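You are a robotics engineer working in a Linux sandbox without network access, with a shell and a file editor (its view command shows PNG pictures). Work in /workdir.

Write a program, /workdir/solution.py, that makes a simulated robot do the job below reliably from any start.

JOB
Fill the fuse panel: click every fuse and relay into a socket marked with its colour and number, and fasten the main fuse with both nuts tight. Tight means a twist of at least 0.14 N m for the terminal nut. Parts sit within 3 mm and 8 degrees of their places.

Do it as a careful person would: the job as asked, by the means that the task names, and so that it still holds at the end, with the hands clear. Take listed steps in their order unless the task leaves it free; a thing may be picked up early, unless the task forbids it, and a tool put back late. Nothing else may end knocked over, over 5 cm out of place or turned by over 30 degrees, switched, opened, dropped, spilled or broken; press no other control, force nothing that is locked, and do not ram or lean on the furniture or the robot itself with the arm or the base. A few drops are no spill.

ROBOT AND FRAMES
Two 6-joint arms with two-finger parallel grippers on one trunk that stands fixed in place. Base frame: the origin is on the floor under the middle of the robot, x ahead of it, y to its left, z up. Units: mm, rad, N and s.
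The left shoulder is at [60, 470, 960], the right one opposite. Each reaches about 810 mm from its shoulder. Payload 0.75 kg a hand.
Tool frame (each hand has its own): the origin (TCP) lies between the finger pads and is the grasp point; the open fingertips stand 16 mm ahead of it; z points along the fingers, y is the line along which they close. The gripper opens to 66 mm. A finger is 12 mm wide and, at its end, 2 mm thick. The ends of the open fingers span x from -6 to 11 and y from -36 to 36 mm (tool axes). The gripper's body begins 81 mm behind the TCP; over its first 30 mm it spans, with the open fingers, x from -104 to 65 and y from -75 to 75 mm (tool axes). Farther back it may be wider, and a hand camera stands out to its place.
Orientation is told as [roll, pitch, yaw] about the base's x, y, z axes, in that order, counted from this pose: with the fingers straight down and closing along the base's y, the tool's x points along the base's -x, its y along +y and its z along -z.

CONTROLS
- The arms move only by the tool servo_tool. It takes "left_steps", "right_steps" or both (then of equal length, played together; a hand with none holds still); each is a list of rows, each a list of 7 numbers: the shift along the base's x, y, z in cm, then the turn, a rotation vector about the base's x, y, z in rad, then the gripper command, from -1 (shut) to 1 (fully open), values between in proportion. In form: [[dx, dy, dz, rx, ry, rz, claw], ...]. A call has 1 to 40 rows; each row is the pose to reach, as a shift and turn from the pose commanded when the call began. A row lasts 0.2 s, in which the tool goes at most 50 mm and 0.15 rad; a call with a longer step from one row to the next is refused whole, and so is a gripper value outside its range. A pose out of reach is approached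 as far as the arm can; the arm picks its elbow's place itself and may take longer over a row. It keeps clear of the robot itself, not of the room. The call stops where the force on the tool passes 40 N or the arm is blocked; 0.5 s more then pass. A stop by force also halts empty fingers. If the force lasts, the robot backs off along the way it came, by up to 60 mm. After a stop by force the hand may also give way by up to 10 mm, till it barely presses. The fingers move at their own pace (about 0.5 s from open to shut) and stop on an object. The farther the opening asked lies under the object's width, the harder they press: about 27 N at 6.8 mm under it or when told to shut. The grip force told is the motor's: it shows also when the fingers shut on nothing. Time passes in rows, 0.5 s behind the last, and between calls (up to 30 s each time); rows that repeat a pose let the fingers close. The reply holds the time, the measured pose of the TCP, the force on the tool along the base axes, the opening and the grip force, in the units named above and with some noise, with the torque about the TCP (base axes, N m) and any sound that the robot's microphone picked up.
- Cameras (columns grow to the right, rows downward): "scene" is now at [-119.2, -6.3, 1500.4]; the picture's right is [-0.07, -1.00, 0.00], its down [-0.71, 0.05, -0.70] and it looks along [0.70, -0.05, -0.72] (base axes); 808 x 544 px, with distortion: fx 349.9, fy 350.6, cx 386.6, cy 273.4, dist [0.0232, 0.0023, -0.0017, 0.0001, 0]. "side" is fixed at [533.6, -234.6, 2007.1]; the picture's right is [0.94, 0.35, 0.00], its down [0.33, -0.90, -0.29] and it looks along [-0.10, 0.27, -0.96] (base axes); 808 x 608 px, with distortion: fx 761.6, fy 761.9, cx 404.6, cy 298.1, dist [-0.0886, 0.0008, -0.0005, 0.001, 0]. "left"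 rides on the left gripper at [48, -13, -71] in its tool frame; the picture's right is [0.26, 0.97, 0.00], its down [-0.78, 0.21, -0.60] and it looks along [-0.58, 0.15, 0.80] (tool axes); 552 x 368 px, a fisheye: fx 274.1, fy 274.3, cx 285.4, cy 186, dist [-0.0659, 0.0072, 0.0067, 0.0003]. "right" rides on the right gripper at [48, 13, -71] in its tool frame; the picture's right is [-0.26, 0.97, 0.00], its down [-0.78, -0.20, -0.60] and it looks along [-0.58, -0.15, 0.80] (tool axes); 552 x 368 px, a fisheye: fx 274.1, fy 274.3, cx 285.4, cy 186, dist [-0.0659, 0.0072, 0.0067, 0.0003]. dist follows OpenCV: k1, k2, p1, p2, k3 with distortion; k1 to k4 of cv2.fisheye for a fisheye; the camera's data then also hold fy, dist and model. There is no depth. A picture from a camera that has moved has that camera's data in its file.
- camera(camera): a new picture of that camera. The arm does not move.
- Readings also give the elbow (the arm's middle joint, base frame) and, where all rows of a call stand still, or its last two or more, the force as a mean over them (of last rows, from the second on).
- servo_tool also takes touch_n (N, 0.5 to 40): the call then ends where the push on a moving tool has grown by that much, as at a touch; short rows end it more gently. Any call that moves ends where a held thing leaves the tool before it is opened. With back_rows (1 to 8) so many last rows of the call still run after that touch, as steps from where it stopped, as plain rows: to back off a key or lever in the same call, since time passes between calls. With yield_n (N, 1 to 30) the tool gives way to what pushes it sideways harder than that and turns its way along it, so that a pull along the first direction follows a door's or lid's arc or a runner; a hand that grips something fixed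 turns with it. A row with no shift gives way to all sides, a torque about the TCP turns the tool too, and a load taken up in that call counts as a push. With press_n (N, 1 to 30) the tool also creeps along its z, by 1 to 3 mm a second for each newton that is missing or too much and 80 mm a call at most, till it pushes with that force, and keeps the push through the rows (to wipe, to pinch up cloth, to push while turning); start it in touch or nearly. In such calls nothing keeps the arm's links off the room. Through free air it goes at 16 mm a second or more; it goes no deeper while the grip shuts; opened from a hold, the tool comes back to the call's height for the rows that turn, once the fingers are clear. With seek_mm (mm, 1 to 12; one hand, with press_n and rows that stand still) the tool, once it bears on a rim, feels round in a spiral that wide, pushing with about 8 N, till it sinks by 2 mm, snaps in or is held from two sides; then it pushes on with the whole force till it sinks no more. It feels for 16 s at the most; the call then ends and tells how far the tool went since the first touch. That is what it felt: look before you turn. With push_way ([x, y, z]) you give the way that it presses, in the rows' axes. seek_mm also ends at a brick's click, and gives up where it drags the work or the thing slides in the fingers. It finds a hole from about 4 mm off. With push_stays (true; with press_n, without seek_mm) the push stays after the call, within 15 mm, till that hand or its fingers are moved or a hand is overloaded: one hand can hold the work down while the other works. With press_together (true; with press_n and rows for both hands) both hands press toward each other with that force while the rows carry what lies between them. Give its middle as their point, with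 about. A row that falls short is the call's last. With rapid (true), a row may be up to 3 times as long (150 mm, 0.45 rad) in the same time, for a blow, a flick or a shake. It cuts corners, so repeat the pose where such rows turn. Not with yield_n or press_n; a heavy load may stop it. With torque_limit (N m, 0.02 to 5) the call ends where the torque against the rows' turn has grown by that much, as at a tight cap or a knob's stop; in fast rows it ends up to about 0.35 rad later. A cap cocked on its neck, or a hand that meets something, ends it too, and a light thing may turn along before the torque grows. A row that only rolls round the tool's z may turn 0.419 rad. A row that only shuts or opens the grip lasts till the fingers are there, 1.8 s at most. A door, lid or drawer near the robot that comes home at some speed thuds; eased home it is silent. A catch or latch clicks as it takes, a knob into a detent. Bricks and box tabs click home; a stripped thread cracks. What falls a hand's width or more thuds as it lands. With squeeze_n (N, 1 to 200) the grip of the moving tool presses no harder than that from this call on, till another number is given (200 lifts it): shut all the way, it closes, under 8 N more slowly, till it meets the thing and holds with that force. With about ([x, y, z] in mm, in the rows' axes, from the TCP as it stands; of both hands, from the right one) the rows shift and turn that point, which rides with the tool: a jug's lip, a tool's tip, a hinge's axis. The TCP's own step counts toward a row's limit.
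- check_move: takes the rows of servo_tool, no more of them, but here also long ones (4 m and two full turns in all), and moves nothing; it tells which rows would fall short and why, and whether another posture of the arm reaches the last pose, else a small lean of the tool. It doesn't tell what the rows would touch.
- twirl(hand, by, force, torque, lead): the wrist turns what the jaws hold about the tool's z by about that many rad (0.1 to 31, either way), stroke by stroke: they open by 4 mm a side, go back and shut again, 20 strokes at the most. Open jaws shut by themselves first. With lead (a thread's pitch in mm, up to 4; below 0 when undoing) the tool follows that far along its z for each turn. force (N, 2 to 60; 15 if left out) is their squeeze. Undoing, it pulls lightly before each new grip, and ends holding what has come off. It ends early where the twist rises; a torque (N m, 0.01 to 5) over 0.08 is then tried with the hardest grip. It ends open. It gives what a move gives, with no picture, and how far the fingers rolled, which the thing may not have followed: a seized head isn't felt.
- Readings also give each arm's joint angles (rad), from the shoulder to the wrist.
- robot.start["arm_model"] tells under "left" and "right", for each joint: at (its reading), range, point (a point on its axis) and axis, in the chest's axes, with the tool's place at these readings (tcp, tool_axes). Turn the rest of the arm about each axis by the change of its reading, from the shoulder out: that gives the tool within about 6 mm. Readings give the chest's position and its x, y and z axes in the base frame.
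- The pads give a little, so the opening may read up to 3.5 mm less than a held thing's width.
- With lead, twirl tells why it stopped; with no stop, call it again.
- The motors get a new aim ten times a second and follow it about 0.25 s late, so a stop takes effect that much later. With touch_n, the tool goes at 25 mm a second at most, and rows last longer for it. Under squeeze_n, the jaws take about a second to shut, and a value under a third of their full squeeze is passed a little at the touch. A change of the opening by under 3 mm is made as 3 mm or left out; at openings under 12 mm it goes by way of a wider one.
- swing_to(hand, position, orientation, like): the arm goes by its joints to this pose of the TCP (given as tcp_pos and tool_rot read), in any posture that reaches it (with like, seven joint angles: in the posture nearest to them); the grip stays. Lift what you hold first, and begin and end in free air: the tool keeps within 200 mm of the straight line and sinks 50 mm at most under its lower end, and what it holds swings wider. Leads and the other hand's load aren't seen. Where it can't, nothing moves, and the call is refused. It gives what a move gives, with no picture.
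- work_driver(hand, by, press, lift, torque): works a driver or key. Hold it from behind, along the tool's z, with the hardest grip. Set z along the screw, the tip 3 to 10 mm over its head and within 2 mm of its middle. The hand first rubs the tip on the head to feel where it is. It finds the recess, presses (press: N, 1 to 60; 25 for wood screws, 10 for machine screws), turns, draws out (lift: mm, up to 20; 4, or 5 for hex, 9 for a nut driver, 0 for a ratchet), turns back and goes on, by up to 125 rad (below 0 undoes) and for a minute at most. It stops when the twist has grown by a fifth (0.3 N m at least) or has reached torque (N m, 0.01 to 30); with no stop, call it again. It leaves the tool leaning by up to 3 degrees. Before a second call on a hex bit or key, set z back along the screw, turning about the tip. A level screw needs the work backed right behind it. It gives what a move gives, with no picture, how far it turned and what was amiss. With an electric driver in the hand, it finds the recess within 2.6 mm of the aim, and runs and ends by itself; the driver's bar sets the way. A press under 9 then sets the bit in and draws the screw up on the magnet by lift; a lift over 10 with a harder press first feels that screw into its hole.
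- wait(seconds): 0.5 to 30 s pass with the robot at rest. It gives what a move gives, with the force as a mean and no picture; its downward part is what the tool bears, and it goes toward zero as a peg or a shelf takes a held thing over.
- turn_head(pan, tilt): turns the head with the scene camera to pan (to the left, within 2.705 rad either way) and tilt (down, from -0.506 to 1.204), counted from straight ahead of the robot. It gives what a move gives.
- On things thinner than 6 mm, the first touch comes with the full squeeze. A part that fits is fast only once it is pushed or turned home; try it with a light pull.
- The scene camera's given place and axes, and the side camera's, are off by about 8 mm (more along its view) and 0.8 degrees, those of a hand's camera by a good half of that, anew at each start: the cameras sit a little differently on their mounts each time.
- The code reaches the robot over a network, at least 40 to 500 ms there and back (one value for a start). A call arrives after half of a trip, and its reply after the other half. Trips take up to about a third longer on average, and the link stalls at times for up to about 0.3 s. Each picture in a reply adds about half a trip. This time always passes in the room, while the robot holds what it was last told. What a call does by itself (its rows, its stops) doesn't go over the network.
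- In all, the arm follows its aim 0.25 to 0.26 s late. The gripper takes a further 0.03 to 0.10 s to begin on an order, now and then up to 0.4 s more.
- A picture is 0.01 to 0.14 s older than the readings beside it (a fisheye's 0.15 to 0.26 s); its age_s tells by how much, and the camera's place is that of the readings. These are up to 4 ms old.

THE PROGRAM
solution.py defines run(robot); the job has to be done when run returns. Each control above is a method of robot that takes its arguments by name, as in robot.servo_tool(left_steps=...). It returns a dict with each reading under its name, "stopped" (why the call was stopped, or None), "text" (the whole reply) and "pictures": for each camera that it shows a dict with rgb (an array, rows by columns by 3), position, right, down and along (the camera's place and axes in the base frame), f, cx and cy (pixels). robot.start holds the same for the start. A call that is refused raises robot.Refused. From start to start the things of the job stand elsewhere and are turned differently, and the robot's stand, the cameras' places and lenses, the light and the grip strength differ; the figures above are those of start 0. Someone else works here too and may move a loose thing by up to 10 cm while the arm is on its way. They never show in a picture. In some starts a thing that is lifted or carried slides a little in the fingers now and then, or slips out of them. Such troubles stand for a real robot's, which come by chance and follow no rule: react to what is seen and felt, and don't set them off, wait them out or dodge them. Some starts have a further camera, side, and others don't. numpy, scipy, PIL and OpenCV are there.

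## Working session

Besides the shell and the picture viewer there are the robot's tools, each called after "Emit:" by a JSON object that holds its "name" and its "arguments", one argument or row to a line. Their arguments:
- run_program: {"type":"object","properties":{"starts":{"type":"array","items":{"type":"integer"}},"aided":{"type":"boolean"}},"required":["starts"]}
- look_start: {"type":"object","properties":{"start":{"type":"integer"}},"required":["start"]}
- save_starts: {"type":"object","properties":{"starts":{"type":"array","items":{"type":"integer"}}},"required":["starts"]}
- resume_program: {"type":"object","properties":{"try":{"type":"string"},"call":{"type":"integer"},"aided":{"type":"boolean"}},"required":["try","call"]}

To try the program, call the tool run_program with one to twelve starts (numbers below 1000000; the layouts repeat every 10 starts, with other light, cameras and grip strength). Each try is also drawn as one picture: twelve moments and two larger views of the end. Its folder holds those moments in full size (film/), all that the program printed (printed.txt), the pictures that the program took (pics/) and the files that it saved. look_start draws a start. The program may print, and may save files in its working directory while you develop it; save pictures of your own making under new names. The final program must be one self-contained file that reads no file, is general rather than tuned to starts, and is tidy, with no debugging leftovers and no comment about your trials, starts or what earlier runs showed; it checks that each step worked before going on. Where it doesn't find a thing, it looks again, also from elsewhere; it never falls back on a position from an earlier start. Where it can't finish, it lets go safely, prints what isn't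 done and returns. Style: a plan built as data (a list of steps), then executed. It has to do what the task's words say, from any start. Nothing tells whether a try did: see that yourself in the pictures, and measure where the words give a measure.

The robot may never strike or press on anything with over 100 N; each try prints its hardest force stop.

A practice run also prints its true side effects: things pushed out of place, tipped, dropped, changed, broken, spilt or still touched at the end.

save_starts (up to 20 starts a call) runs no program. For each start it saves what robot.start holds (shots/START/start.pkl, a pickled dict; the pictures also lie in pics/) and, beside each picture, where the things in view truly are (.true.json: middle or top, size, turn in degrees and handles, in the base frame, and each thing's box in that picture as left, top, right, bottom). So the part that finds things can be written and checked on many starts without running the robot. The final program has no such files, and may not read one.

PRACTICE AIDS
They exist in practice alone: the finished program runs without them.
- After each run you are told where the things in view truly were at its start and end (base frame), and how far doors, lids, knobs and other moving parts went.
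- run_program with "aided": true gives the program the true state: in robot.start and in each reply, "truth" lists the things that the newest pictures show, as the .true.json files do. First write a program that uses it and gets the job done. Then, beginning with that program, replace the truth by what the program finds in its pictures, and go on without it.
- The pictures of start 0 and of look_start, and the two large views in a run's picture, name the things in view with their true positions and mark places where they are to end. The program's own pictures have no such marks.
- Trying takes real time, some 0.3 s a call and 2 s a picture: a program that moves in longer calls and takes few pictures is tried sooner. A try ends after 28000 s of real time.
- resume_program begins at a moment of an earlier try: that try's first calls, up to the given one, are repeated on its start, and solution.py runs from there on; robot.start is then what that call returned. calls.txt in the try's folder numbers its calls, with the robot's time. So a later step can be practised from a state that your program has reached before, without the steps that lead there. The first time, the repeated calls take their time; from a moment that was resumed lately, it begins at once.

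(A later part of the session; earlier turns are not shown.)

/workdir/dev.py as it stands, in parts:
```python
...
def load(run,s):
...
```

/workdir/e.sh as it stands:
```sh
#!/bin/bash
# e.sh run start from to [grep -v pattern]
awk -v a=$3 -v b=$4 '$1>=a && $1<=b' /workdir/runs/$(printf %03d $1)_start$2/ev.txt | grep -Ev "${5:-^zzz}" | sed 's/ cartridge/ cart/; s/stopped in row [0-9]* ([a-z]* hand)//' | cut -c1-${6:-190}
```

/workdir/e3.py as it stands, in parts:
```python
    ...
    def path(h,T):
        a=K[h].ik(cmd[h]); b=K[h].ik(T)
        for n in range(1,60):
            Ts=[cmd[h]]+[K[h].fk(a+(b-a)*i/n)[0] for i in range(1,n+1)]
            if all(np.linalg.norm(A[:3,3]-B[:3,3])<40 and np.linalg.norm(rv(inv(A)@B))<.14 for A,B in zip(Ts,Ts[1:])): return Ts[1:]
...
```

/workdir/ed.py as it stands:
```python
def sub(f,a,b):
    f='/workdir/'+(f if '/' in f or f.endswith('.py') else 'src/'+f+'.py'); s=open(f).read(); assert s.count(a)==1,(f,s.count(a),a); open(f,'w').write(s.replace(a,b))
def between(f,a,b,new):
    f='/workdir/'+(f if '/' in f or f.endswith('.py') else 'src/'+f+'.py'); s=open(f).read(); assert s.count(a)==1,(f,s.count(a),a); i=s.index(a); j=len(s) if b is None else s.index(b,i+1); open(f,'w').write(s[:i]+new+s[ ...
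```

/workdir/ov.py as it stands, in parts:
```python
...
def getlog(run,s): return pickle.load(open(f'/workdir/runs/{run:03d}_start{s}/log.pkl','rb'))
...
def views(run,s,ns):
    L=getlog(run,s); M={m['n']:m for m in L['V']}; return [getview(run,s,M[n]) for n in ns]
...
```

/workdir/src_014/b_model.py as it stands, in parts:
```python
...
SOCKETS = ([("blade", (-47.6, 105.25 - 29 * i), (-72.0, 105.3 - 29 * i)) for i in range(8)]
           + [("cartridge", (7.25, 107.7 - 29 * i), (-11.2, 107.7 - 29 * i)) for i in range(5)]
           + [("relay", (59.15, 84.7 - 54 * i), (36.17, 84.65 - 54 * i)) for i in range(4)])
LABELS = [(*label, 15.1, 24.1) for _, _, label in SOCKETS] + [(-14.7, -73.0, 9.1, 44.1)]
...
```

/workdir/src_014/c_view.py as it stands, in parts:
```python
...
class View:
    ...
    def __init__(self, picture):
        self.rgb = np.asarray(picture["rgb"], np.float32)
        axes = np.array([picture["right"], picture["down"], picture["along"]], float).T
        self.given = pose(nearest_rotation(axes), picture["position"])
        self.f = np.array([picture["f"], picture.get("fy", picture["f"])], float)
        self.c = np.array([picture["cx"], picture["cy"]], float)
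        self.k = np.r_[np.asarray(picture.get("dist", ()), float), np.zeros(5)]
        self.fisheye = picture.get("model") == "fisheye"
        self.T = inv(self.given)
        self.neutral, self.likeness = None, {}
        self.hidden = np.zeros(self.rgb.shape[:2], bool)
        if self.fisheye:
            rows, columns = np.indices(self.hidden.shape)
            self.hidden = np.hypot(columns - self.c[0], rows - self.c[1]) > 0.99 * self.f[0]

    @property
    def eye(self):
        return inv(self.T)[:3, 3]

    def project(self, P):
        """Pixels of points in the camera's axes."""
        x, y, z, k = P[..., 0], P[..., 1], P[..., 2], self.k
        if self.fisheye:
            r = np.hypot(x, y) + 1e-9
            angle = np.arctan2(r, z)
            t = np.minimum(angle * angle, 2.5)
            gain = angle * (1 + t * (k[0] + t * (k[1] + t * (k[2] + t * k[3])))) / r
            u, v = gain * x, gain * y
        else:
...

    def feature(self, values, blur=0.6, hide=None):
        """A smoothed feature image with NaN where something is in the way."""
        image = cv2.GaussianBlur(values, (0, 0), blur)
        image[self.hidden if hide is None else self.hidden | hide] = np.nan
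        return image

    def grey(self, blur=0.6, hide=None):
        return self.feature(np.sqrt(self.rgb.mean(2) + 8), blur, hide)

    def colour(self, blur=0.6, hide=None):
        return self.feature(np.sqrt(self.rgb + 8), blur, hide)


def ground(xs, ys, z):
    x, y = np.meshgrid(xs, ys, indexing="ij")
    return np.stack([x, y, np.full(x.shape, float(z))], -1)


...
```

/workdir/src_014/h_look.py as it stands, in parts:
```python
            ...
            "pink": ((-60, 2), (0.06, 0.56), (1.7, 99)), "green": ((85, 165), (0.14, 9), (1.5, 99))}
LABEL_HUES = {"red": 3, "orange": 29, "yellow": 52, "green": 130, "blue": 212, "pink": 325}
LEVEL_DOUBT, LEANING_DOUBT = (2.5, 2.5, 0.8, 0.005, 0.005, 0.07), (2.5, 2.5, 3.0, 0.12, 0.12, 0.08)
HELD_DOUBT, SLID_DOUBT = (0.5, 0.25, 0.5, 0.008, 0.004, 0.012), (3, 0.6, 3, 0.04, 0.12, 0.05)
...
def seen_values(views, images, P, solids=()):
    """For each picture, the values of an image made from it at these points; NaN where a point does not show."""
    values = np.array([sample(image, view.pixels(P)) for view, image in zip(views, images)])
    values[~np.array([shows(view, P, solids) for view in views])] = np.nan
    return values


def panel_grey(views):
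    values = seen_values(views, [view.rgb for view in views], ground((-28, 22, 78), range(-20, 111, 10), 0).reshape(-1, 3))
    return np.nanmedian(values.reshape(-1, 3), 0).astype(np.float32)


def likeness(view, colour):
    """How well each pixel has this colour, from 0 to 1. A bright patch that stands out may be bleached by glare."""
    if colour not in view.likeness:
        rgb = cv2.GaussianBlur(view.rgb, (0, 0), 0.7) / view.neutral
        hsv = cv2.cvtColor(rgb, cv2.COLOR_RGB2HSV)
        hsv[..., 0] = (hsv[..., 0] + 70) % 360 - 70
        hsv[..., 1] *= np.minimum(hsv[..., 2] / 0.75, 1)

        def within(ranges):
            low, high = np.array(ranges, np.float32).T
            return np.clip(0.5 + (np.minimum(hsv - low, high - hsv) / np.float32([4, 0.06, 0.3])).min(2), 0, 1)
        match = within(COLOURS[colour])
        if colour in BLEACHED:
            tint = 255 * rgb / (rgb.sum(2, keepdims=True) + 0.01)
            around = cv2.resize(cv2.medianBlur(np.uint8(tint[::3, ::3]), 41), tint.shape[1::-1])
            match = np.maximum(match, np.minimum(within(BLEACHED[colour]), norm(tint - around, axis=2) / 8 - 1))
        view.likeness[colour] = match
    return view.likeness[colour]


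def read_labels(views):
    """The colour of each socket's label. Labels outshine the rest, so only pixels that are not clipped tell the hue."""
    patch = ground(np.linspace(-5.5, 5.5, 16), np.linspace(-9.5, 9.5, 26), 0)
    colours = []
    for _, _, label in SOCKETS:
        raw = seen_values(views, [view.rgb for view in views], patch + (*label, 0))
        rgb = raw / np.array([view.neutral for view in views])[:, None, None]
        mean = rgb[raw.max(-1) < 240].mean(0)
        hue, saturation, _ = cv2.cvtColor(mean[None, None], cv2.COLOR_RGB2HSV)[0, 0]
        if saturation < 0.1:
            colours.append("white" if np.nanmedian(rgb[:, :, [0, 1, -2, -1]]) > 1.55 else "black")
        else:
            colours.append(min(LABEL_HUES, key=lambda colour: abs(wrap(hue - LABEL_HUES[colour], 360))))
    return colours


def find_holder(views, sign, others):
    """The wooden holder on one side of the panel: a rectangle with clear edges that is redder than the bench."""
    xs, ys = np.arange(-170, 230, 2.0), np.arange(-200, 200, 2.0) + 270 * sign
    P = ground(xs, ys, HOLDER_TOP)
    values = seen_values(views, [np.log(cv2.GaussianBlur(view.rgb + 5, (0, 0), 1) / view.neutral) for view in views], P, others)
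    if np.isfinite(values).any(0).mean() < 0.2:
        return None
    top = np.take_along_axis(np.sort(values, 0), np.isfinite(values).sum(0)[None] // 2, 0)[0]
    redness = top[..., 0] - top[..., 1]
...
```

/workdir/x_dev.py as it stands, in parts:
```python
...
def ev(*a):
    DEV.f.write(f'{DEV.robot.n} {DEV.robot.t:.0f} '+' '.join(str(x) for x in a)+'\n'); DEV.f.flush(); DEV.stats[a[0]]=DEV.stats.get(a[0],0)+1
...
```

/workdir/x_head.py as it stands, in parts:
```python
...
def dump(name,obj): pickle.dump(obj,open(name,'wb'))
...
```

```bash
cd /workdir; cat > /tmp/p1.py <<'EOF'
import sys; sys.path.insert(0,'/workdir')
from ed import *
sub('c_view','self.rgb = np.asarray(picture["rgb"], np.float32)','self.raw = np.array(picture["rgb"], np.uint8)')
sub('c_view','self.hidden = np.zeros(self.rgb.shape[:2], bool)','self.hidden = np.zeros(self.raw.shape[:2], bool)')
sub('c_view','''    @property
    def eye(self):''','''    @property
    def rgb(self):
        return self.raw.astype(np.float32)

    @property
    def eye(self):''')
sub('c_view','''    def feature(self, values, blur=0.6, hide=None):
        """A smoothed feature image with NaN where something is in the way."""
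        image = cv2.GaussianBlur(values, (0, 0), blur)
        image[self.hidden if hide is None else self.hidden | hide] = np.nan
        return image

    def grey(self, blur=0.6, hide=None):
        return self.feature(np.sqrt(self.rgb.mean(2) + 8), blur, hide)

    def colour(self, blur=0.6, hide=None):
        return self.feature(np.sqrt(self.rgb + 8), blur, hide)
''','''    def feature(self, values, blur):
        """A smoothed feature image with NaN where something is in the way."""
        image = cv2.GaussianBlur(np.sqrt(values + 8), (0, 0), blur)
        image[self.hidden] = np.nan
        return image

    def grey(self, blur=0.6):
        return self.feature(self.rgb.mean(2), blur)

    def colour(self, blur=0.6):
        return self.feature(self.rgb, blur)
''')
sub('h_look','''        view.likeness[colour] = match
    return view.likeness[colour]''','''        view.likeness[colour] = np.uint8(255 * match)
    return view.likeness[colour] / np.float32(255)''')
between('h_look','def panel_grey(views):','def likeness','''def panel_grey(views):
    """A grey as bright as the panel's top, with the tint that the light gives to the main fuse's white label."""
    images = [view.rgb for view in views]
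    panel = seen_values(views, images, ground((-28, 22, 78), range(-20, 111, 10), 0))
    label = seen_values(views, images, ground(np.linspace(-3.5, 3.5, 8), np.linspace(-20, 20, 40), 0) + (*LABELS[-1][:2], 0))
    white = label[label.max(-1) < 240].mean(0) * (0.99, 1, 1.04)
    return np.float32(white / white.mean() * np.nanmedian(panel.mean(-1)))


''')
between('h_look','def read_labels(views):','def find_holder','''def chroma(hue, saturation):
    return saturation * np.exp(1j * np.radians(hue))


def read_labels(views):
    """The colour of each socket's label: by whether its number is light or dark, and by its tint where not clipped."""
    patch = ground(np.linspace(-5.5, 5.5, 16), np.linspace(-9.5, 9.5, 26), 0)
    images, neutrals = [view.rgb for view in views], np.array([view.neutral for view in views])[:, None, None]
    colours = []
    for _, _, label in SOCKETS:
        raw = seen_values(views, images, patch + (*label, 0))
        rgb = raw / neutrals
        tint = chroma(*cv2.cvtColor(rgb[raw.max(-1) < 240].mean(0)[None, None], cv2.COLOR_RGB2HSV)[0, 0, :2])
        grey, margin = rgb.mean(-1), np.abs(patch[..., 1]) > 7.5
        ink = np.nanmedian(grey[:, np.abs(patch[..., 1]) < 5.5].mean(1) / grey[:, margin].mean(1))
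        choices = LIGHT_INK if ink > 1 else DARK_INK
        colours.append(min(choices, key=lambda colour: abs(tint - chroma(*choices[colour]))))
    return colours


''')
sub('h_look','''LABEL_HUES = {"red": 3, "orange": 29, "yellow": 52, "green": 130, "blue": 212, "pink": 325}
''','''# Hue and saturation of the labels that bear a light number, and of those that bear a dark one.
LIGHT_INK = {"green": (130, 0.34), "blue": (215, 0.39), "red": (5, 0.49), "black": (0, 0)}
DARK_INK = {"yellow": (53, 0.53), "orange": (31, 0.53), "pink": (335, 0.23), "white": (0, 0)}
''')
EOF
python /tmp/p1.py; grep -n "hide\|\.feature(" src/*.py | head
cat > t49.py <<'EOF'
from ov import *
import warnings; warnings.simplefilter('ignore')
def cal_views(run,s):
    T=dict(pickle.load(open(f'v/cal{s}.pkl','rb'))); V=views(run,s,list(T))
    for v in V: v.T=T[v.n]
    for h in('left','right'):
        W=[v for v in V if v.h==h]; old=[m['neutral'] for m in getlog(run,s)['V'] if m['h']==h and m['neutral'] is not None][0]; g=panel_grey(W)
        for v in W: v.neutral=g; v.old=old
    return V
RUNS=[(14,20),(14,24),(14,25),(14,26),(14,27),(14,28),(14,29),(13,1),(13,2),(13,4)]
if __name__=='__main__':
  N={}
  for run,s in RUNS:
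    V=cal_views(run,s); N[s]={v.h:v.neutral for v in V}
    patch = ground(np.linspace(-5.5, 5.5, 16), np.linspace(-9.5, 9.5, 26), 0); cols=read_labels(V); txt=[]
    images, neutrals = [view.rgb for view in V], np.array([view.neutral for view in V])[:, None, None]
    for (_,_,label),col in zip(SOCKETS,cols):
        raw = seen_values(V, images, patch + (*label, 0)); rgb = raw / neutrals
        mean = rgb[raw.max(-1) < 240].mean(0); h,sa,va=cv2.cvtColor(mean[None, None], cv2.COLOR_RGB2HSV)[0, 0]
        grey, margin = rgb.mean(-1), np.abs(patch[..., 1]) > 7.5
        ink = np.nanmedian(grey[:, np.abs(patch[..., 1]) < 5.5].mean(1) / grey[:, margin].mean(1))
        txt.append(f'{col[:3]}{h:.0f}/{sa:.2f}/{ink:.2f}')
    print(s,(V[0].neutral/V[0].old).round(2),(V[-1].neutral/V[-1].old).round(2),' '.join(txt[:6]+txt[8:9]+txt[13:15]),''.join(c[0] for c in cols))
  pickle.dump(N,open('v/neutral.pkl','wb'))
EOF
python t49.py
```

```text
src/c_view.py:89:        return self.feature(self.rgb.mean(2), blur)
src/c_view.py:92:        return self.feature(self.rgb, blur)
src/f_room.py:2:# Solids: what hides what, what touches what, and which edges show.
20 [0.99 0.98 1.01] [0.99 1.   1.  ] gre130/0.38/1.53 yel54/0.57/0.64 blu218/0.47/1.40 ora31/0.57/0.63 yel55/0.53/0.63 red4/0.49/1.64 pin335/0.25/0.64 bla183/0.00/2.66 whi165/0.00/0.61 gyboyrgopygprbwbb
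24 [1.03 1.   0.96] [1.03 1.01 0.96] gre132/0.33/1.28 yel54/0.37/0.65 blu209/0.28/1.32 ora35/0.44/0.65 yel54/0.39/0.63 red5/0.43/1.42 pin337/0.16/0.65 bla108/0.00/2.18 whi43/0.03/0.67 gyboyrgopygprbwbb
25 [1.01 1.01 1.  ] [1.   1.   0.98] gre132/0.38/1.41 yel55/0.51/0.66 blu215/0.34/1.36 ora31/0.54/0.63 yel55/0.52/0.61 red4/0.50/1.53 pin334/0.20/0.64 bla43/0.02/2.33 whi44/0.03/0.64 gyboyrgopygprbwbb
26 [0.99 1.   0.99] [0.99 1.01 1.02] gre127/0.30/1.61 yel50/0.59/0.61 blu218/0.43/1.45 ora27/0.63/0.65 yel51/0.63/0.61 red4/0.51/1.71 pin339/0.31/0.60 bla31/0.03/2.64 whi45/0.03/0.58 gyboyrgopygprbwbb
27 [0.98 0.99 1.03] [0.97 1.   1.02] gre129/0.33/1.46 yel55/0.50/0.60 blu216/0.38/1.41 ora32/0.53/0.63 yel55/0.44/0.63 red5/0.45/1.42 pin334/0.18/0.61 bla39/0.02/2.60 whi43/0.01/0.62 gyboyrgopygprbwbb
28 [1.01 0.99 0.98] [1.02 1.   0.98] gre131/0.35/1.45 yel54/0.55/0.62 blu214/0.40/1.37 ora33/0.50/0.67 yel55/0.46/0.62 red4/0.49/1.48 pin331/0.18/0.61 bla39/0.01/2.55 whi39/0.02/0.63 gyboyrgopygprbwbb
29 [1.   1.01 1.01] [0.99 1.   1.  ] gre128/0.33/1.53 yel53/0.58/0.62 blu217/0.37/1.44 ora30/0.53/0.66 yel54/0.51/0.63 red4/0.50/1.46 pin335/0.24/0.61 bla40/0.03/2.58 whi42/0.02/0.61 gyboyrgopygprbwbb
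1 [1.02 1.   0.98] [1.02 1.01 0.97] gre130/0.31/1.62 yel51/0.61/0.61 blu218/0.45/1.51 ora27/0.63/0.67 yel52/0.62/0.63 red3/0.50/1.72 pin335/0.30/0.60 bla30/0.02/2.75 whi52/0.02/0.58 gyboyrgopygprbwbb
2 [1. 1. 1.] [0.98 1.   1.02] gre125/0.25/1.59 yel51/0.62/0.64 blu218/0.37/1.52 ora28/0.64/0.66 yel52/0.67/0.59 red4/0.45/1.80 pin340/0.31/0.62 bla37/0.03/2.62 whi44/0.04/0.60 gyboyrgopygprbwbb
4 [1.   0.99 0.98] [1. 1. 1.] gre128/0.29/1.34 yel54/0.46/0.72 blu212/0.30/1.27 ora35/0.47/0.63 yel54/0.43/0.63 red5/0.42/1.41 pin339/0.16/0.68 bla28/0.03/2.11 whi33/0.03/0.74 gyboyrgopygprbwbb
```

```bash
cd /workdir; cat > t50.py <<'EOF'
import glob,collections,re,sys
S=collections.defaultdict(lambda:[0,0])
for d in sorted(sum((glob.glob(f'runs/{int(r):03d}_start*') for r in sys.argv[1:]),[])):
    try: E=[l.split() for l in open(d+'/ev.txt')]
    except: continue
    k=0; cur=None
    for e in E:
        if len(e)<3: continue
        if e[2]=='pick': k=0; cur=None
        if e[2]=='press' and cur is None: cur=(e[4],e[5][-1])
        if e[2] in('LIFTOFF','release') and cur:
            if k<3: S[cur+(k,)][e[2]=='LIFTOFF']+=1
            k+=1; cur=None
for k in sorted(S): print(k,'ok/fail',S[k])
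EOF
python t50.py 13 14
```

```text
('blade', 'h', 0) ok/fail [16, 1]
('blade', 'h', 1) ok/fail [0, 1]
('blade', 'h', 2) ok/fail [0, 1]
('blade', 'l', 0) ok/fail [54, 5]
('blade', 'l', 1) ok/fail [4, 1]
('cartridge', 'h', 0) ok/fail [13, 5]
('cartridge', 'h', 1) ok/fail [0, 5]
('cartridge', 'h', 2) ok/fail [0, 3]
('cartridge', 'l', 0) ok/fail [2, 1]
('cartridge', 'l', 1) ok/fail [0, 1]
('cartridge', 'l', 2) ok/fail [0, 1]
('main', 'h', 0) ok/fail [2, 0]
('nut', 'h', 0) ok/fail [1, 3]
('nut', 'h', 1) ok/fail [1, 2]
('nut', 'h', 2) ok/fail [2, 0]
('relay', 'h', 0) ok/fail [17, 6]
('relay', 'h', 1) ok/fail [3, 2]
('relay', 'h', 2) ok/fail [1, 1]
('relay', 'l', 0) ok/fail [0, 4]
('relay', 'l', 1) ok/fail [0, 4]
('relay', 'l', 2) ok/fail [0, 3]
```

```bash
cd /workdir; ./e.sh 14 26 828 1300 '^zzz' 170 | awk '!/stroke z/ || (++n%3==0)' | head -90
```

```text
828 2415 STEP put the main fuse on its studs
828 2415 pick black main left 25 139,85,-24 lean27h az165 sl14 -> 5,-73,3 lean27h az180 last
831 2426 track black main 106/134 0.2,-0.4,0.1 0.1,0.0,0.2 
833 2428 track black main 89/105 0.0,-0.1,0.6 0.0,-0.1,0.2 
835 2432 TROUBLE the fingers do not get down to the black main
835 2432 BACKOFF op 42.9
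837 2436 pick black main left 25 139,85,-23 lean27h az166 sl17 -> 5,-73,3 lean27h az180 last
839 2438 track black main 102/127 0.0,0.2,-0.2 0.1,0.1,-0.2 
841 2440 track black main 88/105 -0.2,-0.2,0.0 -0.1,0.1,0.1 
844 2446 grip op 22.7 F 32.6 139.9,83.7,-21.2
846 2448 gauge black main 50/56 49/55 n2 1.9,0.1,0.0 0.6,-0.1,0.1 op 22.7 
849 2453 gauge black main 54/62 55/60 n2 0.2,0.0,0.1 -0.0,-0.2,-0.1 op 22.7 panel 128/128 0.5,0.2,0.1
852 2475 press black main lean29h az176 0.8,-0.3,15.5 -0.1,-0.0,-0.0 => 1.8,-0.3,-0.1 -0.8,-1.5,-0.6  F 7,-9,7 
853 2475 gauge black main 35/59 31/56 n2 -0.1,-0.0,0.0 -0.1,-0.0,0.3 op 22.7 panel 102/102 0.1,-0.1,-0.3
853 2475 release black main 5.3,-72.9,2.5 0.7,-1.7,-90.9 F -2.6,3.3,-1.0
855 2480 STEP fasten nut 1
855 2480 pick brass nut right 20 136,-187,-1 lean42h az-121 sl35 -> 5,-48,13 lean42h az-105 last
858 2491 track brass nut 51/64 -1.4,4.9,-0.3 0.0,0.1,-0.4 
860 2494 track brass nut 52/65 0.0,-0.1,-0.2 0.0,-0.0,-0.0 
862 2498 grip op 18.6 F 33.0 135.3,-182.8,-2.6
864 2500 gauge brass nut 32/40 36/40 n2 -1.6,-0.1,-2.4 -0.1,0.1,-0.2 op 18.6 
867 2505 gauge brass nut 35/44 36/42 n2 -0.1,-0.0,0.2 -0.1,-0.0,-0.1 op 18.6 panel 196/196 -0.4,0.2,0.2
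870 2516 press brass nut lean43h az-106 0.5,0.6,10.9 -0.1,-1.1,1.0 => 4.2,5.0,0.3 1.4,-1.5,0.1  F -2,-2,-0 sank
871 2516 gauge brass nut 35/44 38/45 n2 -0.2,0.1,0.6 -0.3,0.0,-0.5 op 18.6 panel 188/188 -0.1,-0.0,-0.3
873 2531 press brass nut lean46h az-107 4.7,7.8,0.3 1.2,-2.3,0.4 => 7.9,11.7,-13.4 3.0,-3.7,0.7  F 4,4,-0 sank
874 2531 gauge brass nut 36/39 36/40 n2 -0.2,-0.1,1.0 -0.2,0.1,-0.4 op 18.6 panel 156/156 -0.0,-0.2,-0.0
874 2531 LIFTOFF brass nut
876 2534 gauge brass nut 39/45 39/44 n2 -0.6,-0.3,1.4 0.6,1.7,1.1 op 18.6 panel 176/176 0.4,0.3,-0.1
879 2538 gauge brass nut 32/45 38/45 n2 0.0,-0.0,-0.3 0.2,-0.0,0.3 op 18.6 panel 201/201 0.4,0.5,0.5
882 2558 press brass nut lean43h az-106 -0.8,0.0,5.0 0.1,-0.3,0.8 => 5.9,4.9,-3.3 2.6,-1.1,0.2  F -3,-3,0 sank
883 2558 gauge brass nut 37/42 37/42 n2 0.2,0.1,-0.1 0.0,0.1,0.1 op 18.6 panel 181/181 -1.0,-0.4,-0.4
885 2568 press brass nut lean45h az-106 6.0,8.1,-2.5 2.9,-1.1,0.4 => 10.1,11.8,-15.7 4.5,-2.6,0.6  F -4,-5,0 sank
886 2568 gauge brass nut 36/40 39/40 n2 0.4,-0.0,-0.5 -0.1,0.0,-0.1 op 18.6 panel 151/151 0.1,0.0,0.0
886 2568 LIFTOFF brass nut
888 2571 gauge brass nut 35/44 38/45 n2 -0.3,-0.2,0.7 0.9,1.3,1.7 op 18.6 panel 172/172 0.3,0.2,-0.3
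891 2575 gauge brass nut 35/44 33/40 n2 -0.0,-0.1,-0.1 0.2,-0.0,0.4 op 18.6 panel 195/195 -1.6,-0.6,0.0
894 2593 press brass nut lean41h az-105 0.0,-0.7,7.4 -0.1,-0.4,0.7 => 1.1,-0.3,-4.2 2.8,0.3,0.6  F 6,7,2 sank
895 2593 gauge brass nut 39/43 43/45 n2 0.5,0.2,-0.8 0.0,0.2,0.2 op 18.6 panel 172/172 1.0,0.6,-0.0
895 2593 release brass nut 5.1,-46.5,9.1 2.8,0.9,-14.4 F 3.2,4.2,-2.4
897 2597 strokes left lean23l az-0 13 31
908 2624 stroke z12.6 50/74 tw0.12 op 18.7 6.9,-47.6,17.7 F -10,6,0
922 2654 stroke z11.9 51/76 tw0.04 op 18.6 6.8,-47.7,17.1 F -9,6,1
935 2682 stroke z11.4 47/76 tw0.12 op 18.6 6.7,-47.2,16.7 F -8,5,0
949 2712 stroke z10.8 51/76 tw0.07 op 18.6 6.6,-48.2,16.4 F -10,6,-0
962 2741 stroke z10.2 53/76 tw0.10 op 18.9 7.0,-47.3,15.4 F -10,5,0
976 2771 stroke z9.8 47/76 tw0.09 op 18.6 7.3,-47.3,14.3 F -11,7,-0
989 2800 stroke z9.3 52/76 tw0.05 op 18.9 7.2,-47.5,14.5 F -12,7,0
1003 2830 stroke z8.9 54/74 tw0.07 op 18.6 7.4,-47.6,14.2 F -11,6,-0
1016 2859 stroke z8.3 50/73 tw0.10 op 18.6 7.5,-47.2,12.6 F -9,5,-0
1030 2888 stroke z7.7 53/76 tw0.11 op 18.6 7.8,-47.1,12.9 F -10,6,0
1043 2917 stroke z7.3 54/76 tw0.20 op 18.6 8.1,-46.5,12.0 F -9,6,-0
1057 2947 stroke z7.0 53/69 tw0.25 op 17.9 9.6,-42.7,11.2 F -6,6,-0
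1063 2959 STEP fasten nut 2
1063 2959 pick brass nut right 20 144,-247,-2 lean33h az-172 sl39 -> 5,-98,13 lean33h az-105 last
1066 2970 track brass nut 52/57 -1.2,4.9,-0.0 0.0,0.0,0.2 
1068 2972 track brass nut 49/58 -0.3,0.1,0.6 -0.0,0.1,0.1 
1071 2978 grip op 18.9 F 32.8 143.9,-242.5,-2.1
1073 2980 gauge brass nut 33/39 30/40 n2 -1.9,-0.3,0.9 -0.2,0.2,1.1 op 18.9 
1076 2984 gauge brass nut 34/38 34/39 n2 0.2,0.1,-0.7 -0.1,-0.1,-0.2 op 18.9 panel 198/198 -1.1,1.3,0.0
1079 3006 press brass nut lean35h az-149 -1.7,0.3,7.8 0.0,0.4,0.1 => 4.2,5.8,4.0 2.0,-1.0,-1.2  F -8,-11,8 
1081 3026 press brass nut lean37h az-148 4.2,5.8,4.0 2.0,-1.0,-1.2 => 5.6,4.6,-1.9 3.1,-2.8,-0.6  F -3,-4,2 sank
1082 3026 gauge brass nut 28/38 31/37 n2 0.9,0.1,-0.5 -0.1,-0.1,-0.0 op 18.9 panel 180/180 0.2,-0.2,0.0
1082 3026 LIFTOFF brass nut
1084 3029 gauge brass nut 33/40 32/39 n2 0.4,0.1,-0.8 -0.4,-0.8,0.8 op 18.9 panel 188/189 0.5,0.0,-0.4
1088 3043 gauge brass nut 35/41 38/41 n2 0.0,0.0,-0.1 0.1,-0.0,0.1 op 18.9 panel 150/150 -1.4,-0.1,-0.2
1091 3065 press brass nut lean36h az-104 0.8,1.0,10.1 0.4,-0.1,0.4 => 3.8,5.8,4.7 2.3,-1.1,1.0  F -8,-7,8 
1093 3084 press brass nut lean38h az-102 3.8,5.8,4.7 2.3,-1.1,1.0 => 5.3,4.9,4.0 4.0,-2.4,3.7  F -8,-8,8 
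1093 3084 LIFTOFF brass nut
1095 3086 gauge brass nut 33/40 35/40 n2 0.6,0.1,-1.4 0.0,-1.0,0.9 op 18.9 panel 142/142 -0.1,-0.1,-0.7
1098 3090 gauge brass nut 26/41 31/41 n2 0.0,-0.0,0.1 -0.0,0.0,-0.0 op 18.9 panel 148/148 -1.4,-0.1,-0.1
1101 3100 press brass nut lean37h az-104 0.0,0.3,8.9 0.1,0.3,0.1 => 0.3,-2.9,-0.3 2.3,-0.4,-0.5  F 1,2,-1 sank
1102 3100 gauge brass nut 34/42 37/42 n2 0.0,-0.1,1.3 -0.1,-0.1,-0.3 op 18.7 panel 138/138 -0.3,-0.3,-0.4
1102 3100 release brass nut 5.3,-97.6,11.6 -0.6,-3.3,164.8 F 2.1,1.7,-0.3
1104 3104 strokes left lean27l az-0 11 31
1111 3121 stroke z13.2 51/71 tw0.13 op 18.6 6.3,-100.0,20.1 F -13,9,-2
1114 3131 TROUBLE the fingers closed to 22 mm on the nut
1114 3131 BACKOFF op 22.1
1117 3136 FAILED fasten nut 2 the fingers closed to 22 mm on the nut
1117 3136 STEP fasten nut 2
1117 3136 strokes left lean27l az-0 11 31
1127 3154 stroke z13.0 53/78 tw0.11 op 18.9 6.5,-99.4,18.9 F -12,5,0
1141 3182 stroke z12.1 56/80 tw0.17 op 18.6 5.4,-99.1,18.6 F -13,8,0
1154 3208 stroke z11.6 60/80 tw0.15 op 18.7 5.0,-99.5,17.9 F -14,8,-0
1168 3235 stroke z11.0 51/80 tw0.10 op 18.6 2.3,-100.0,16.5 F -16,10,-1
1181 3262 stroke z10.2 53/80 tw0.06 op 18.9 2.0,-100.6,15.6 F -16,10,0
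1195 3289 stroke z9.8 49/77 tw0.02 op 18.4 1.8,-100.6,15.6 F -13,8,-0
1208 3317 stroke z9.5 53/80 tw0.07 op 18.7 1.2,-101.1,14.8 F -15,10,-1
1221 3350 TROUBLE the fingers closed to 22 mm on the nut
1221 3350 BACKOFF op 22.1
1222 3352 stroke z8.8 49/79 tw-0.11 op 21.4 4.3,-98.8,13.8 F 4,-3,0
```

```bash
cd /workdir; ./e.sh 14 29 1040 1500 '^zzz' 170 | awk '!/stroke z/ || (++n%3==0)' | head -90
```

```text
1041 2792 track pink cart 65/75 0.1,-0.0,0.3 -0.5,-0.3,1.7 panel 121/124 0.2,0.4,0.3
1043 2793 track pink cart 62/75 0.3,0.6,0.8 0.6,0.4,-1.8 panel 90/93 0.1,-0.1,-0.3
1045 2796 grip op 13.9 F 29.0 -16.6,-103.6,22.4
1047 2798 gauge pink cart 36/48 34/48 n2 2.6,0.0,0.7 0.7,-0.3,2.1 op 13.9 panel 109/112 0.3,-0.1,-0.5
1051 2810 gauge pink cart 37/48 37/47 n2 0.0,0.0,-0.3 0.1,0.1,0.3 op 13.9 panel 133/133 0.3,-0.3,0.5
1054 2830 press pink cart lean19h az88 0.5,0.6,13.0 0.2,-0.1,-0.2 => 2.9,-3.6,5.3 -1.2,-0.7,-0.4  F 2,-4,9 
1055 2842 HEARD snap
1056 2843 press pink cart lean22h az93 2.9,-3.6,5.3 -1.2,-0.7,-0.4 => 2.1,-2.4,0.6 -4.1,-2.9,-2.1 CLICK F -5,2,1 sank
1056 2843 release pink cart 9.4,18.3,-10.4 -4.1,-2.9,-2.1 F -1.0,-0.2,0.5
1058 2846 STEP put the main fuse on its studs
1058 2846 pick black main left 17 35,214,-4 lean18h az4 sl54 -> 5,-73,3 lean18h az90 last
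1060 2850 track black main 114/180 -1.5,0.5,-1.8 -0.3,0.0,0.7 
1062 2852 track black main 117/168 0.2,0.0,0.3 -0.4,0.1,-0.1 
1064 2855 grip op 16.0 F 29.1 34.0,214.3,-5.3
1066 2857 gauge black main 98/136 95/134 n2 -0.3,0.3,-0.3 0.7,0.0,0.2 op 16.0 
1069 2862 gauge black main 85/133 90/133 n2 0.1,-0.1,-0.6 -0.1,-0.2,-0.2 op 16.0 panel 117/117 0.3,-0.0,0.3
1072 2883 press black main lean19h az93 -0.6,-0.0,15.0 0.0,0.3,0.1 => 0.3,-0.2,-1.1 -1.6,-1.3,-0.2  F 1,-2,6 
1073 2883 gauge black main 86/119 84/119 n2 0.3,-0.0,-0.9 0.3,-0.1,-0.2 op 16.0 panel 100/100 0.1,-0.1,-0.2
1073 2883 release black main 4.3,-72.5,2.2 -2.4,0.0,90.1 F -4.3,3.6,-1.3
1075 2886 STEP fasten nut 1
1075 2886 pick brass nut right 20 127,-254,-2 lean45h az-112 sl45 -> 5,-48,13 lean45h az-105 last
1078 2895 track brass nut 44/66 -1.6,7.1,-1.1 -0.0,0.0,0.3 
1078 2895 pick brass nut right 20 125,-247,-3 lean45h az-112 sl44 -> 5,-48,13 lean45h az-105 last
1080 2896 track brass nut 52/66 0.3,-0.3,-1.7 0.0,-0.0,2.1 
1082 2898 track brass nut 48/66 -0.6,0.6,-0.7 0.1,-0.0,-0.0 
1084 2901 grip op 18.8 F 29.3 125.0,-247.3,-7.0
1086 2903 gauge brass nut 24/38 32/36 n2 0.3,0.0,-6.4 -0.8,-1.1,-1.3 op 18.8 
1089 2907 gauge brass nut 32/36 34/37 n2 0.0,0.0,-0.1 0.1,0.0,0.1 op 18.8 panel 202/203 0.3,0.5,-0.4
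1092 2926 press brass nut lean47h az-105 0.2,1.3,6.9 0.3,-0.3,0.2 => 1.2,-3.3,-1.6 1.0,-1.1,-0.2  F 5,4,1 sank
1093 2926 gauge brass nut 36/38 34/38 n2 0.7,-0.1,-0.1 0.1,-0.1,0.4 op 18.6 panel 176/176 -0.2,-0.0,-0.1
1093 2926 release brass nut 5.4,-48.1,12.5 1.1,-0.6,-15.4 F -0.3,-1.2,-0.3
1095 2929 strokes left lean23l az-0 13 31
1106 2952 stroke z12.8 52/76 tw0.11 op 18.8 6.7,-48.3,19.5 F -12,8,1
1120 2978 stroke z11.8 48/77 tw0.08 op 18.5 6.7,-47.4,19.9 F -12,9,-1
1133 3003 stroke z11.6 54/77 tw0.06 op 18.5 6.6,-48.3,18.8 F -12,8,0
1147 3029 stroke z10.6 49/77 tw0.14 op 18.6 6.3,-47.8,18.1 F -11,7,-1
1160 3054 stroke z10.4 53/77 tw0.07 op 18.8 6.6,-48.2,17.5 F -11,7,-0
1174 3080 stroke z9.7 50/77 tw0.02 op 18.9 6.5,-47.8,17.2 F -13,8,-0
1187 3106 stroke z9.1 47/77 tw0.06 op 18.8 6.4,-48.0,16.2 F -13,8,0
1201 3131 stroke z8.4 45/77 tw0.20 op 18.6 6.4,-48.8,17.0 F -11,8,0
1214 3156 stroke z8.1 56/76 tw0.18 op 18.5 6.3,-49.5,16.7 F -10,6,-0
1228 3182 stroke z7.5 54/74 tw0.17 op 18.8 7.8,-48.2,14.6 F -11,6,-1
1241 3208 stroke z7.1 59/76 tw0.19 op 18.5 7.2,-47.9,14.1 F -11,6,-0
1248 3220 STEP fasten nut 2
1248 3220 pick brass nut right 20 121,-193,0 lean39h az-121 sl36 -> 5,-98,13 lean39h az-105 last
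1251 3228 track brass nut 40/64 -0.6,5.4,-1.4 -0.0,-0.1,-2.0 
1253 3230 track brass nut 46/64 -0.9,0.0,-2.0 -0.0,-0.1,-0.3 
1255 3233 grip op 18.6 F 29.4 120.7,-188.6,-2.8
1257 3235 gauge brass nut 39/43 32/42 n2 -1.2,-0.2,-3.9 0.3,-0.2,0.2 op 18.6 
1260 3239 rebase -0.6,-2.1,-0.4 -0.0,0.1,-0.4
1260 3239 gauge brass nut 32/42 32/42 n2 -0.0,-0.0,0.3 -0.2,0.0,-0.3 op 18.6 panel 162/162 -2.1,-0.8,-1.2
1263 3253 press brass nut lean42h az-107 -0.1,0.3,6.9 -0.2,-0.2,0.3 => 5.2,6.5,5.0 2.4,-1.7,-1.1  F 6,6,-0 sank
1265 3272 press brass nut lean45h az-110 5.2,6.5,5.0 2.4,-1.7,-1.1 => 10.0,8.4,5.2 4.5,-3.7,-2.4  F -2,-3,7 
1265 3272 LIFTOFF brass nut
1267 3274 gauge brass nut 38/42 38/42 n2 -0.5,-0.3,1.8 1.3,1.0,2.1 op 18.5 panel 164/164 0.6,-0.2,-0.4
1270 3276 gauge brass nut 32/42 36/42 n2 -0.2,-0.0,-0.1 0.1,0.1,0.2 op 18.5 panel 171/171 0.2,-0.2,0.1
1273 3298 press brass nut lean41h az-108 -0.7,-0.4,6.2 -0.1,0.1,0.3 => 1.2,-0.7,-4.2 2.8,-0.7,-0.9  F -1,-3,7 
1274 3298 gauge brass nut 34/42 37/42 n2 -0.2,0.1,-0.4 0.2,0.2,0.4 op 18.8 panel 165/165 -0.1,-0.1,-0.1
1274 3298 release brass nut 5.3,-96.4,8.9 -0.0,-4.5,163.9 F -2.8,-2.5,-1.5
1276 3301 strokes left lean23l az-0 12 31
1283 3315 stroke z12.3 62/76 tw0.05 op 18.6 5.3,-100.4,20.8 F -17,13,-1
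1296 3340 stroke z12.3 58/76 tw0.07 op 18.6 5.5,-99.5,18.6 F -17,12,-0
1310 3364 stroke z11.8 58/76 tw0.09 op 18.6 4.3,-99.9,18.6 F -17,14,0
1323 3388 stroke z11.0 60/77 tw0.10 op 18.6 4.8,-99.6,17.0 F -17,13,0
1337 3412 stroke z10.4 62/77 tw0.03 op 18.6 4.9,-99.3,17.1 F -18,13,-0
1350 3436 stroke z10.6 57/73 tw0.02 op 18.6 4.4,-99.5,16.5 F -18,13,0
1364 3460 stroke z9.6 59/77 tw0.06 op 18.6 4.1,-100.0,16.0 F -18,14,-0
1377 3484 stroke z9.4 58/76 tw0.08 op 18.6 4.2,-99.7,15.8 F -18,13,0
1391 3509 stroke z8.8 56/74 tw-0.01 op 18.6 4.3,-100.2,15.0 F -18,14,-0
1404 3533 stroke z8.3 60/74 tw-0.01 op 18.6 3.6,-100.2,14.7 F -20,15,1
1418 3557 stroke z7.5 58/76 tw-0.00 op 18.6 3.6,-100.5,14.1 F -18,13,0
1431 3581 stroke z7.4 62/75 tw0.07 op 18.6 2.8,-100.4,13.3 F -18,13,0
1445 3605 stroke z6.5 59/76 tw0.29 op 18.3 1.8,-103.0,12.9 F -18,12,0
```

```bash
cd /workdir; for f in runs/0{09,10,11,12,13,14}_start*/ev.txt; do n=$(grep -c ' stroke ' $f); [ $n -gt 5 ] && { echo $f; grep -E ' stroke |STEP fasten' $f | awk '{if($3=="STEP") printf("\n  | "); else printf("%s/%s ",substr($4,2),substr($6,3))}'; echo; }; done 2>/dev/null | cut -c1-700; ls runs/014_start29; grep -i -n "nut" runs/014_start29/*.txt | grep -v ev.txt | head
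```

```text
runs/014_start26/ev.txt

  | 9.7/-0.40 12.6/0.09 12.6/0.12 12.1/0.11 12.1/0.10 11.9/0.04 11.9/0.08 11.4/0.08 11.4/0.12 11.2/0.18 11.2/0.09 10.8/0.07 10.8/0.06 10.2/0.08 10.2/0.10 10.1/0.08 10.1/0.02 9.8/0.09 9.8/0.11 9.3/0.18 9.3/0.05 9.2/0.11 9.2/0.05 8.9/0.07 8.9/0.23 8.3/0.15 8.3/0.10 8.1/0.17 8.1/0.09 7.7/0.11 7.7/0.17 7.3/0.05 7.3/0.20 7.0/0.11 7.0/0.24 7.0/0.25 7.0/0.27 
  | 11.1/-0.25 13.2/0.13 13.2/0.06 
  | 13.0/0.15 13.0/0.11 13.2/0.11 13.2/0.16 12.1/0.17 12.1/0.11 11.6/0.09 11.6/0.15 11.4/0.16 11.4/0.11 11.0/0.10 11.0/0.01 10.2/0.10 10.2/0.06 10.1/0.00 10.1/0.02 9.8/0.02 9.8/0.04 9.5/0.02 9.5/0.07 8.8/0.01 8.8/0.03 8.8/-0.11 
  | 8.4/0.07 8.4/0.00 8.4/0.07 8.4/-0.03 8.3/-0.29 
runs/014_start29/ev.txt

  | 12.6/0.07 12.8/0.10 12.8/0.11 12.3/0.09 12.3/0.08 11.8/0.08 11.8/0.11 11.6/0.09 11.6/0.06 10.9/0.08 10.9/0.05 10.6/0.14 10.6/0.08 10.4/0.15 10.4/0.07 10.1/0.10 10.1/0.08 9.7/0.02 9.7/0.06 9.1/-0.01 9.1/0.06 9.0/0.06 9.0/0.02 8.4/0.20 8.4/0.16 8.1/0.04 8.1/0.18 7.7/0.04 7.7/0.02 7.5/0.17 7.5/0.18 7.1/0.00 7.1/0.19 6.8/0.26 
  | 10.0/-0.04 12.3/0.05 12.3/0.19 12.3/0.03 12.3/0.07 12.4/0.06 12.4/-0.00 11.8/0.09 11.8/0.04 11.0/0.09 11.0/0.10 10.9/0.01 10.9/0.04 10.4/0.03 10.4/0.11 10.6/-0.03 10.6/0.02 10.0/0.12 10.0/0.02 9.6/0.06 9.6/-0.01 9.4/0.06 9.4/0.08 8.8/0.00 8.8/0.03 8.8/-0.01 8.8/0.03 8.3/0.04 8.3/-0.01 8.0/0.06 8.0/-0.05 7.5/-0.00 7.5/0.04 7.4/0.03 7.4/0.07 6.7/-0.01 6.7/0.05 6.5/0.29 6.5/0.25 6.2/0.26 
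c0.pkl
c1010.pkl
c1058.pkl
c1075.pkl
c111.pkl
c1248.pkl
c143.pkl
c162.pkl
c194.pkl
c226.pkl
c266.pkl
c29.pkl
c304.pkl
c334.pkl
c351.pkl
c393.pkl
c411.pkl
c454.pkl
c5.pkl
c52.pkl
c648.pkl
c687.pkl
c907.pkl
c924.pkl
c960.pkl
c978.pkl
calls.txt
ev.txt
film
film.png
log.pkl
pics
printed.txt
solution.py
```

```bash
cd /workdir; cat t47.py; cat t48.py | head -30
```

```text
from t46 import *
import re
def evs(run,s): return [l.split() for l in open(f'/workdir/runs/{run:03d}_start{s}/ev.txt') if l[0].isdigit()]
E={}
for car in carries():
    c=car[0]
    if c['kind'] not in sys.argv[1].split(','): continue
    H0=snap(inv(c['m']['tool'])@c['T'],c['kind'],c['width']); out=[]; key=(c['run'],c['s']); ev=E.setdefault(key,evs(*key))
    for c in [x for x in car if not x['pressed']][:3]:
        v=cview(c); sol=csolids(c); ray=FINGERTIP-v.mount[:3,3]; frame=v.tool@pose(ry(np.arctan2(ray[0],ray[2])),FINGERTIP)
        T,f=fit_held(c['kind'],v.tool@H0,v,sol,frame,(2,.2,3,.006,.02,.008)); d=untwist(inv(frame)@T@inv(v.tool@H0)@frame); out.append(f'{d[0]:4.1f} {d[2]:4.1f} {np.degrees(d[4]):4.1f} {f.good}/{f.seen}'); last=c
    nxt=[e for e in ev if int(e[0])>last['n'] and e[2] in('press','release','gauge')][:1]
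    if nxt and nxt[0][2]=='press':
        e=nxt[0]; old=untwist(inv(frame)@last['m']['fits'][0][1]@inv(v.tool@H0)@frame)
        p=[e for e in ev if int(e[0])<car[0]['n'] and e[2]=='pick'][-1]
        print(c['s'],car[0]['n'],c['colour'][:3],p[5][0],p[8],'|',' | '.join(out),f'| used {old[2]:4.1f}',e[5],e[7],'=>',e[10],'C' if 'CLICK' in e else '')
from ov import *
import re
rows=[]
for run,s in [(13,1),(13,2),(13,4),(14,20),(14,25),(14,26),(14,27),(14,28),(14,29)]:
    L=getlog(run,s)['log']; A={h:Arm(FakeRobot(s%10),h) for h in('left','right')}; byn={c['n']:i for i,c in enumerate(L)}
    ev=[l.split() for l in open(f'/workdir/runs/{run:03d}_start{s}/ev.txt') if l[0].isdigit()]
    for k,e in enumerate(ev):
        if e[2]!='press' or [x for x in ev[:k] if x[2] in('gauge','press')][-1][2]=='press': continue
        i=byn[int(e[0])]-1; c=L[i]; h='left' if 'left_steps' in c['args'] else 'right'; a=A[h]; a.note(L[i-1]['r'] if h+'_tcp_pos' in L[i-1]['r'] else L[i-2]['r']); T0,q0=a.read,a.q; F0=a.force; a.note(c['r']); T1,q1=a.read,a.q
        tip=apply(T0,FINGERTIP)-(0,0,20); J=a.kin.jacobian(q0); Jv=J[:3]+np.cross(J[3:].T,tip-T0[:3,3]).T
        p0,p1=[np.array(e[j].split(','),float) for j in(7,10)]; rad=unit((tip-a.kin.shoulder)*(1,1,0)); tan=np.cross(EZ,rad)
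        rows.append(dict(s=s,n=int(e[0]),kind=e[4],h=h,desc=e[5],p0=p0,p1=p1,Jv=Jv,rad=rad,tan=tan,dq=q1-q0,F=a.force,txt=c['r']['stopped'],t=c['r']['t']-L[i-1]['r'].get('t',0)))
pickle.dump(rows,open('v/press.pkl','wb'))
Cq=np.array([.002,.002,.004,.01,.01,.01])
import collections
G=collections.defaultdict(list)
for r in rows:
    C=r['Jv']@np.diag(Cq)@r['Jv'].T/1000; d=r['p1']-r['p0']; sank=r['p1'][2]<(r['p0'][2]-4.5)
    G[r['kind'],r['h'],r['desc'][-1],sank].append([d@r['rad'],d@r['tan'],d[2],*(10*C[:,2]@np.c_[r['rad'],r['tan'],EZ]),*(r['F']@np.c_[r['rad'],r['tan'],EZ])])
for k in sorted(G): print(k,len(G[k]),'drift rad,tan,z',np.mean(G[k],0)[:3].round(1),'sd',np.std(G[k],0)[:2].round(1),'C*10N',np.mean(G[k],0)[3:6].round(1),'F',np.mean(G[k],0)[6:].round(0))
print(collections.Counter(re.sub(r'[-\d.]+','#',r['txt'] or '')[:260] for r in rows).most_common(6))
```

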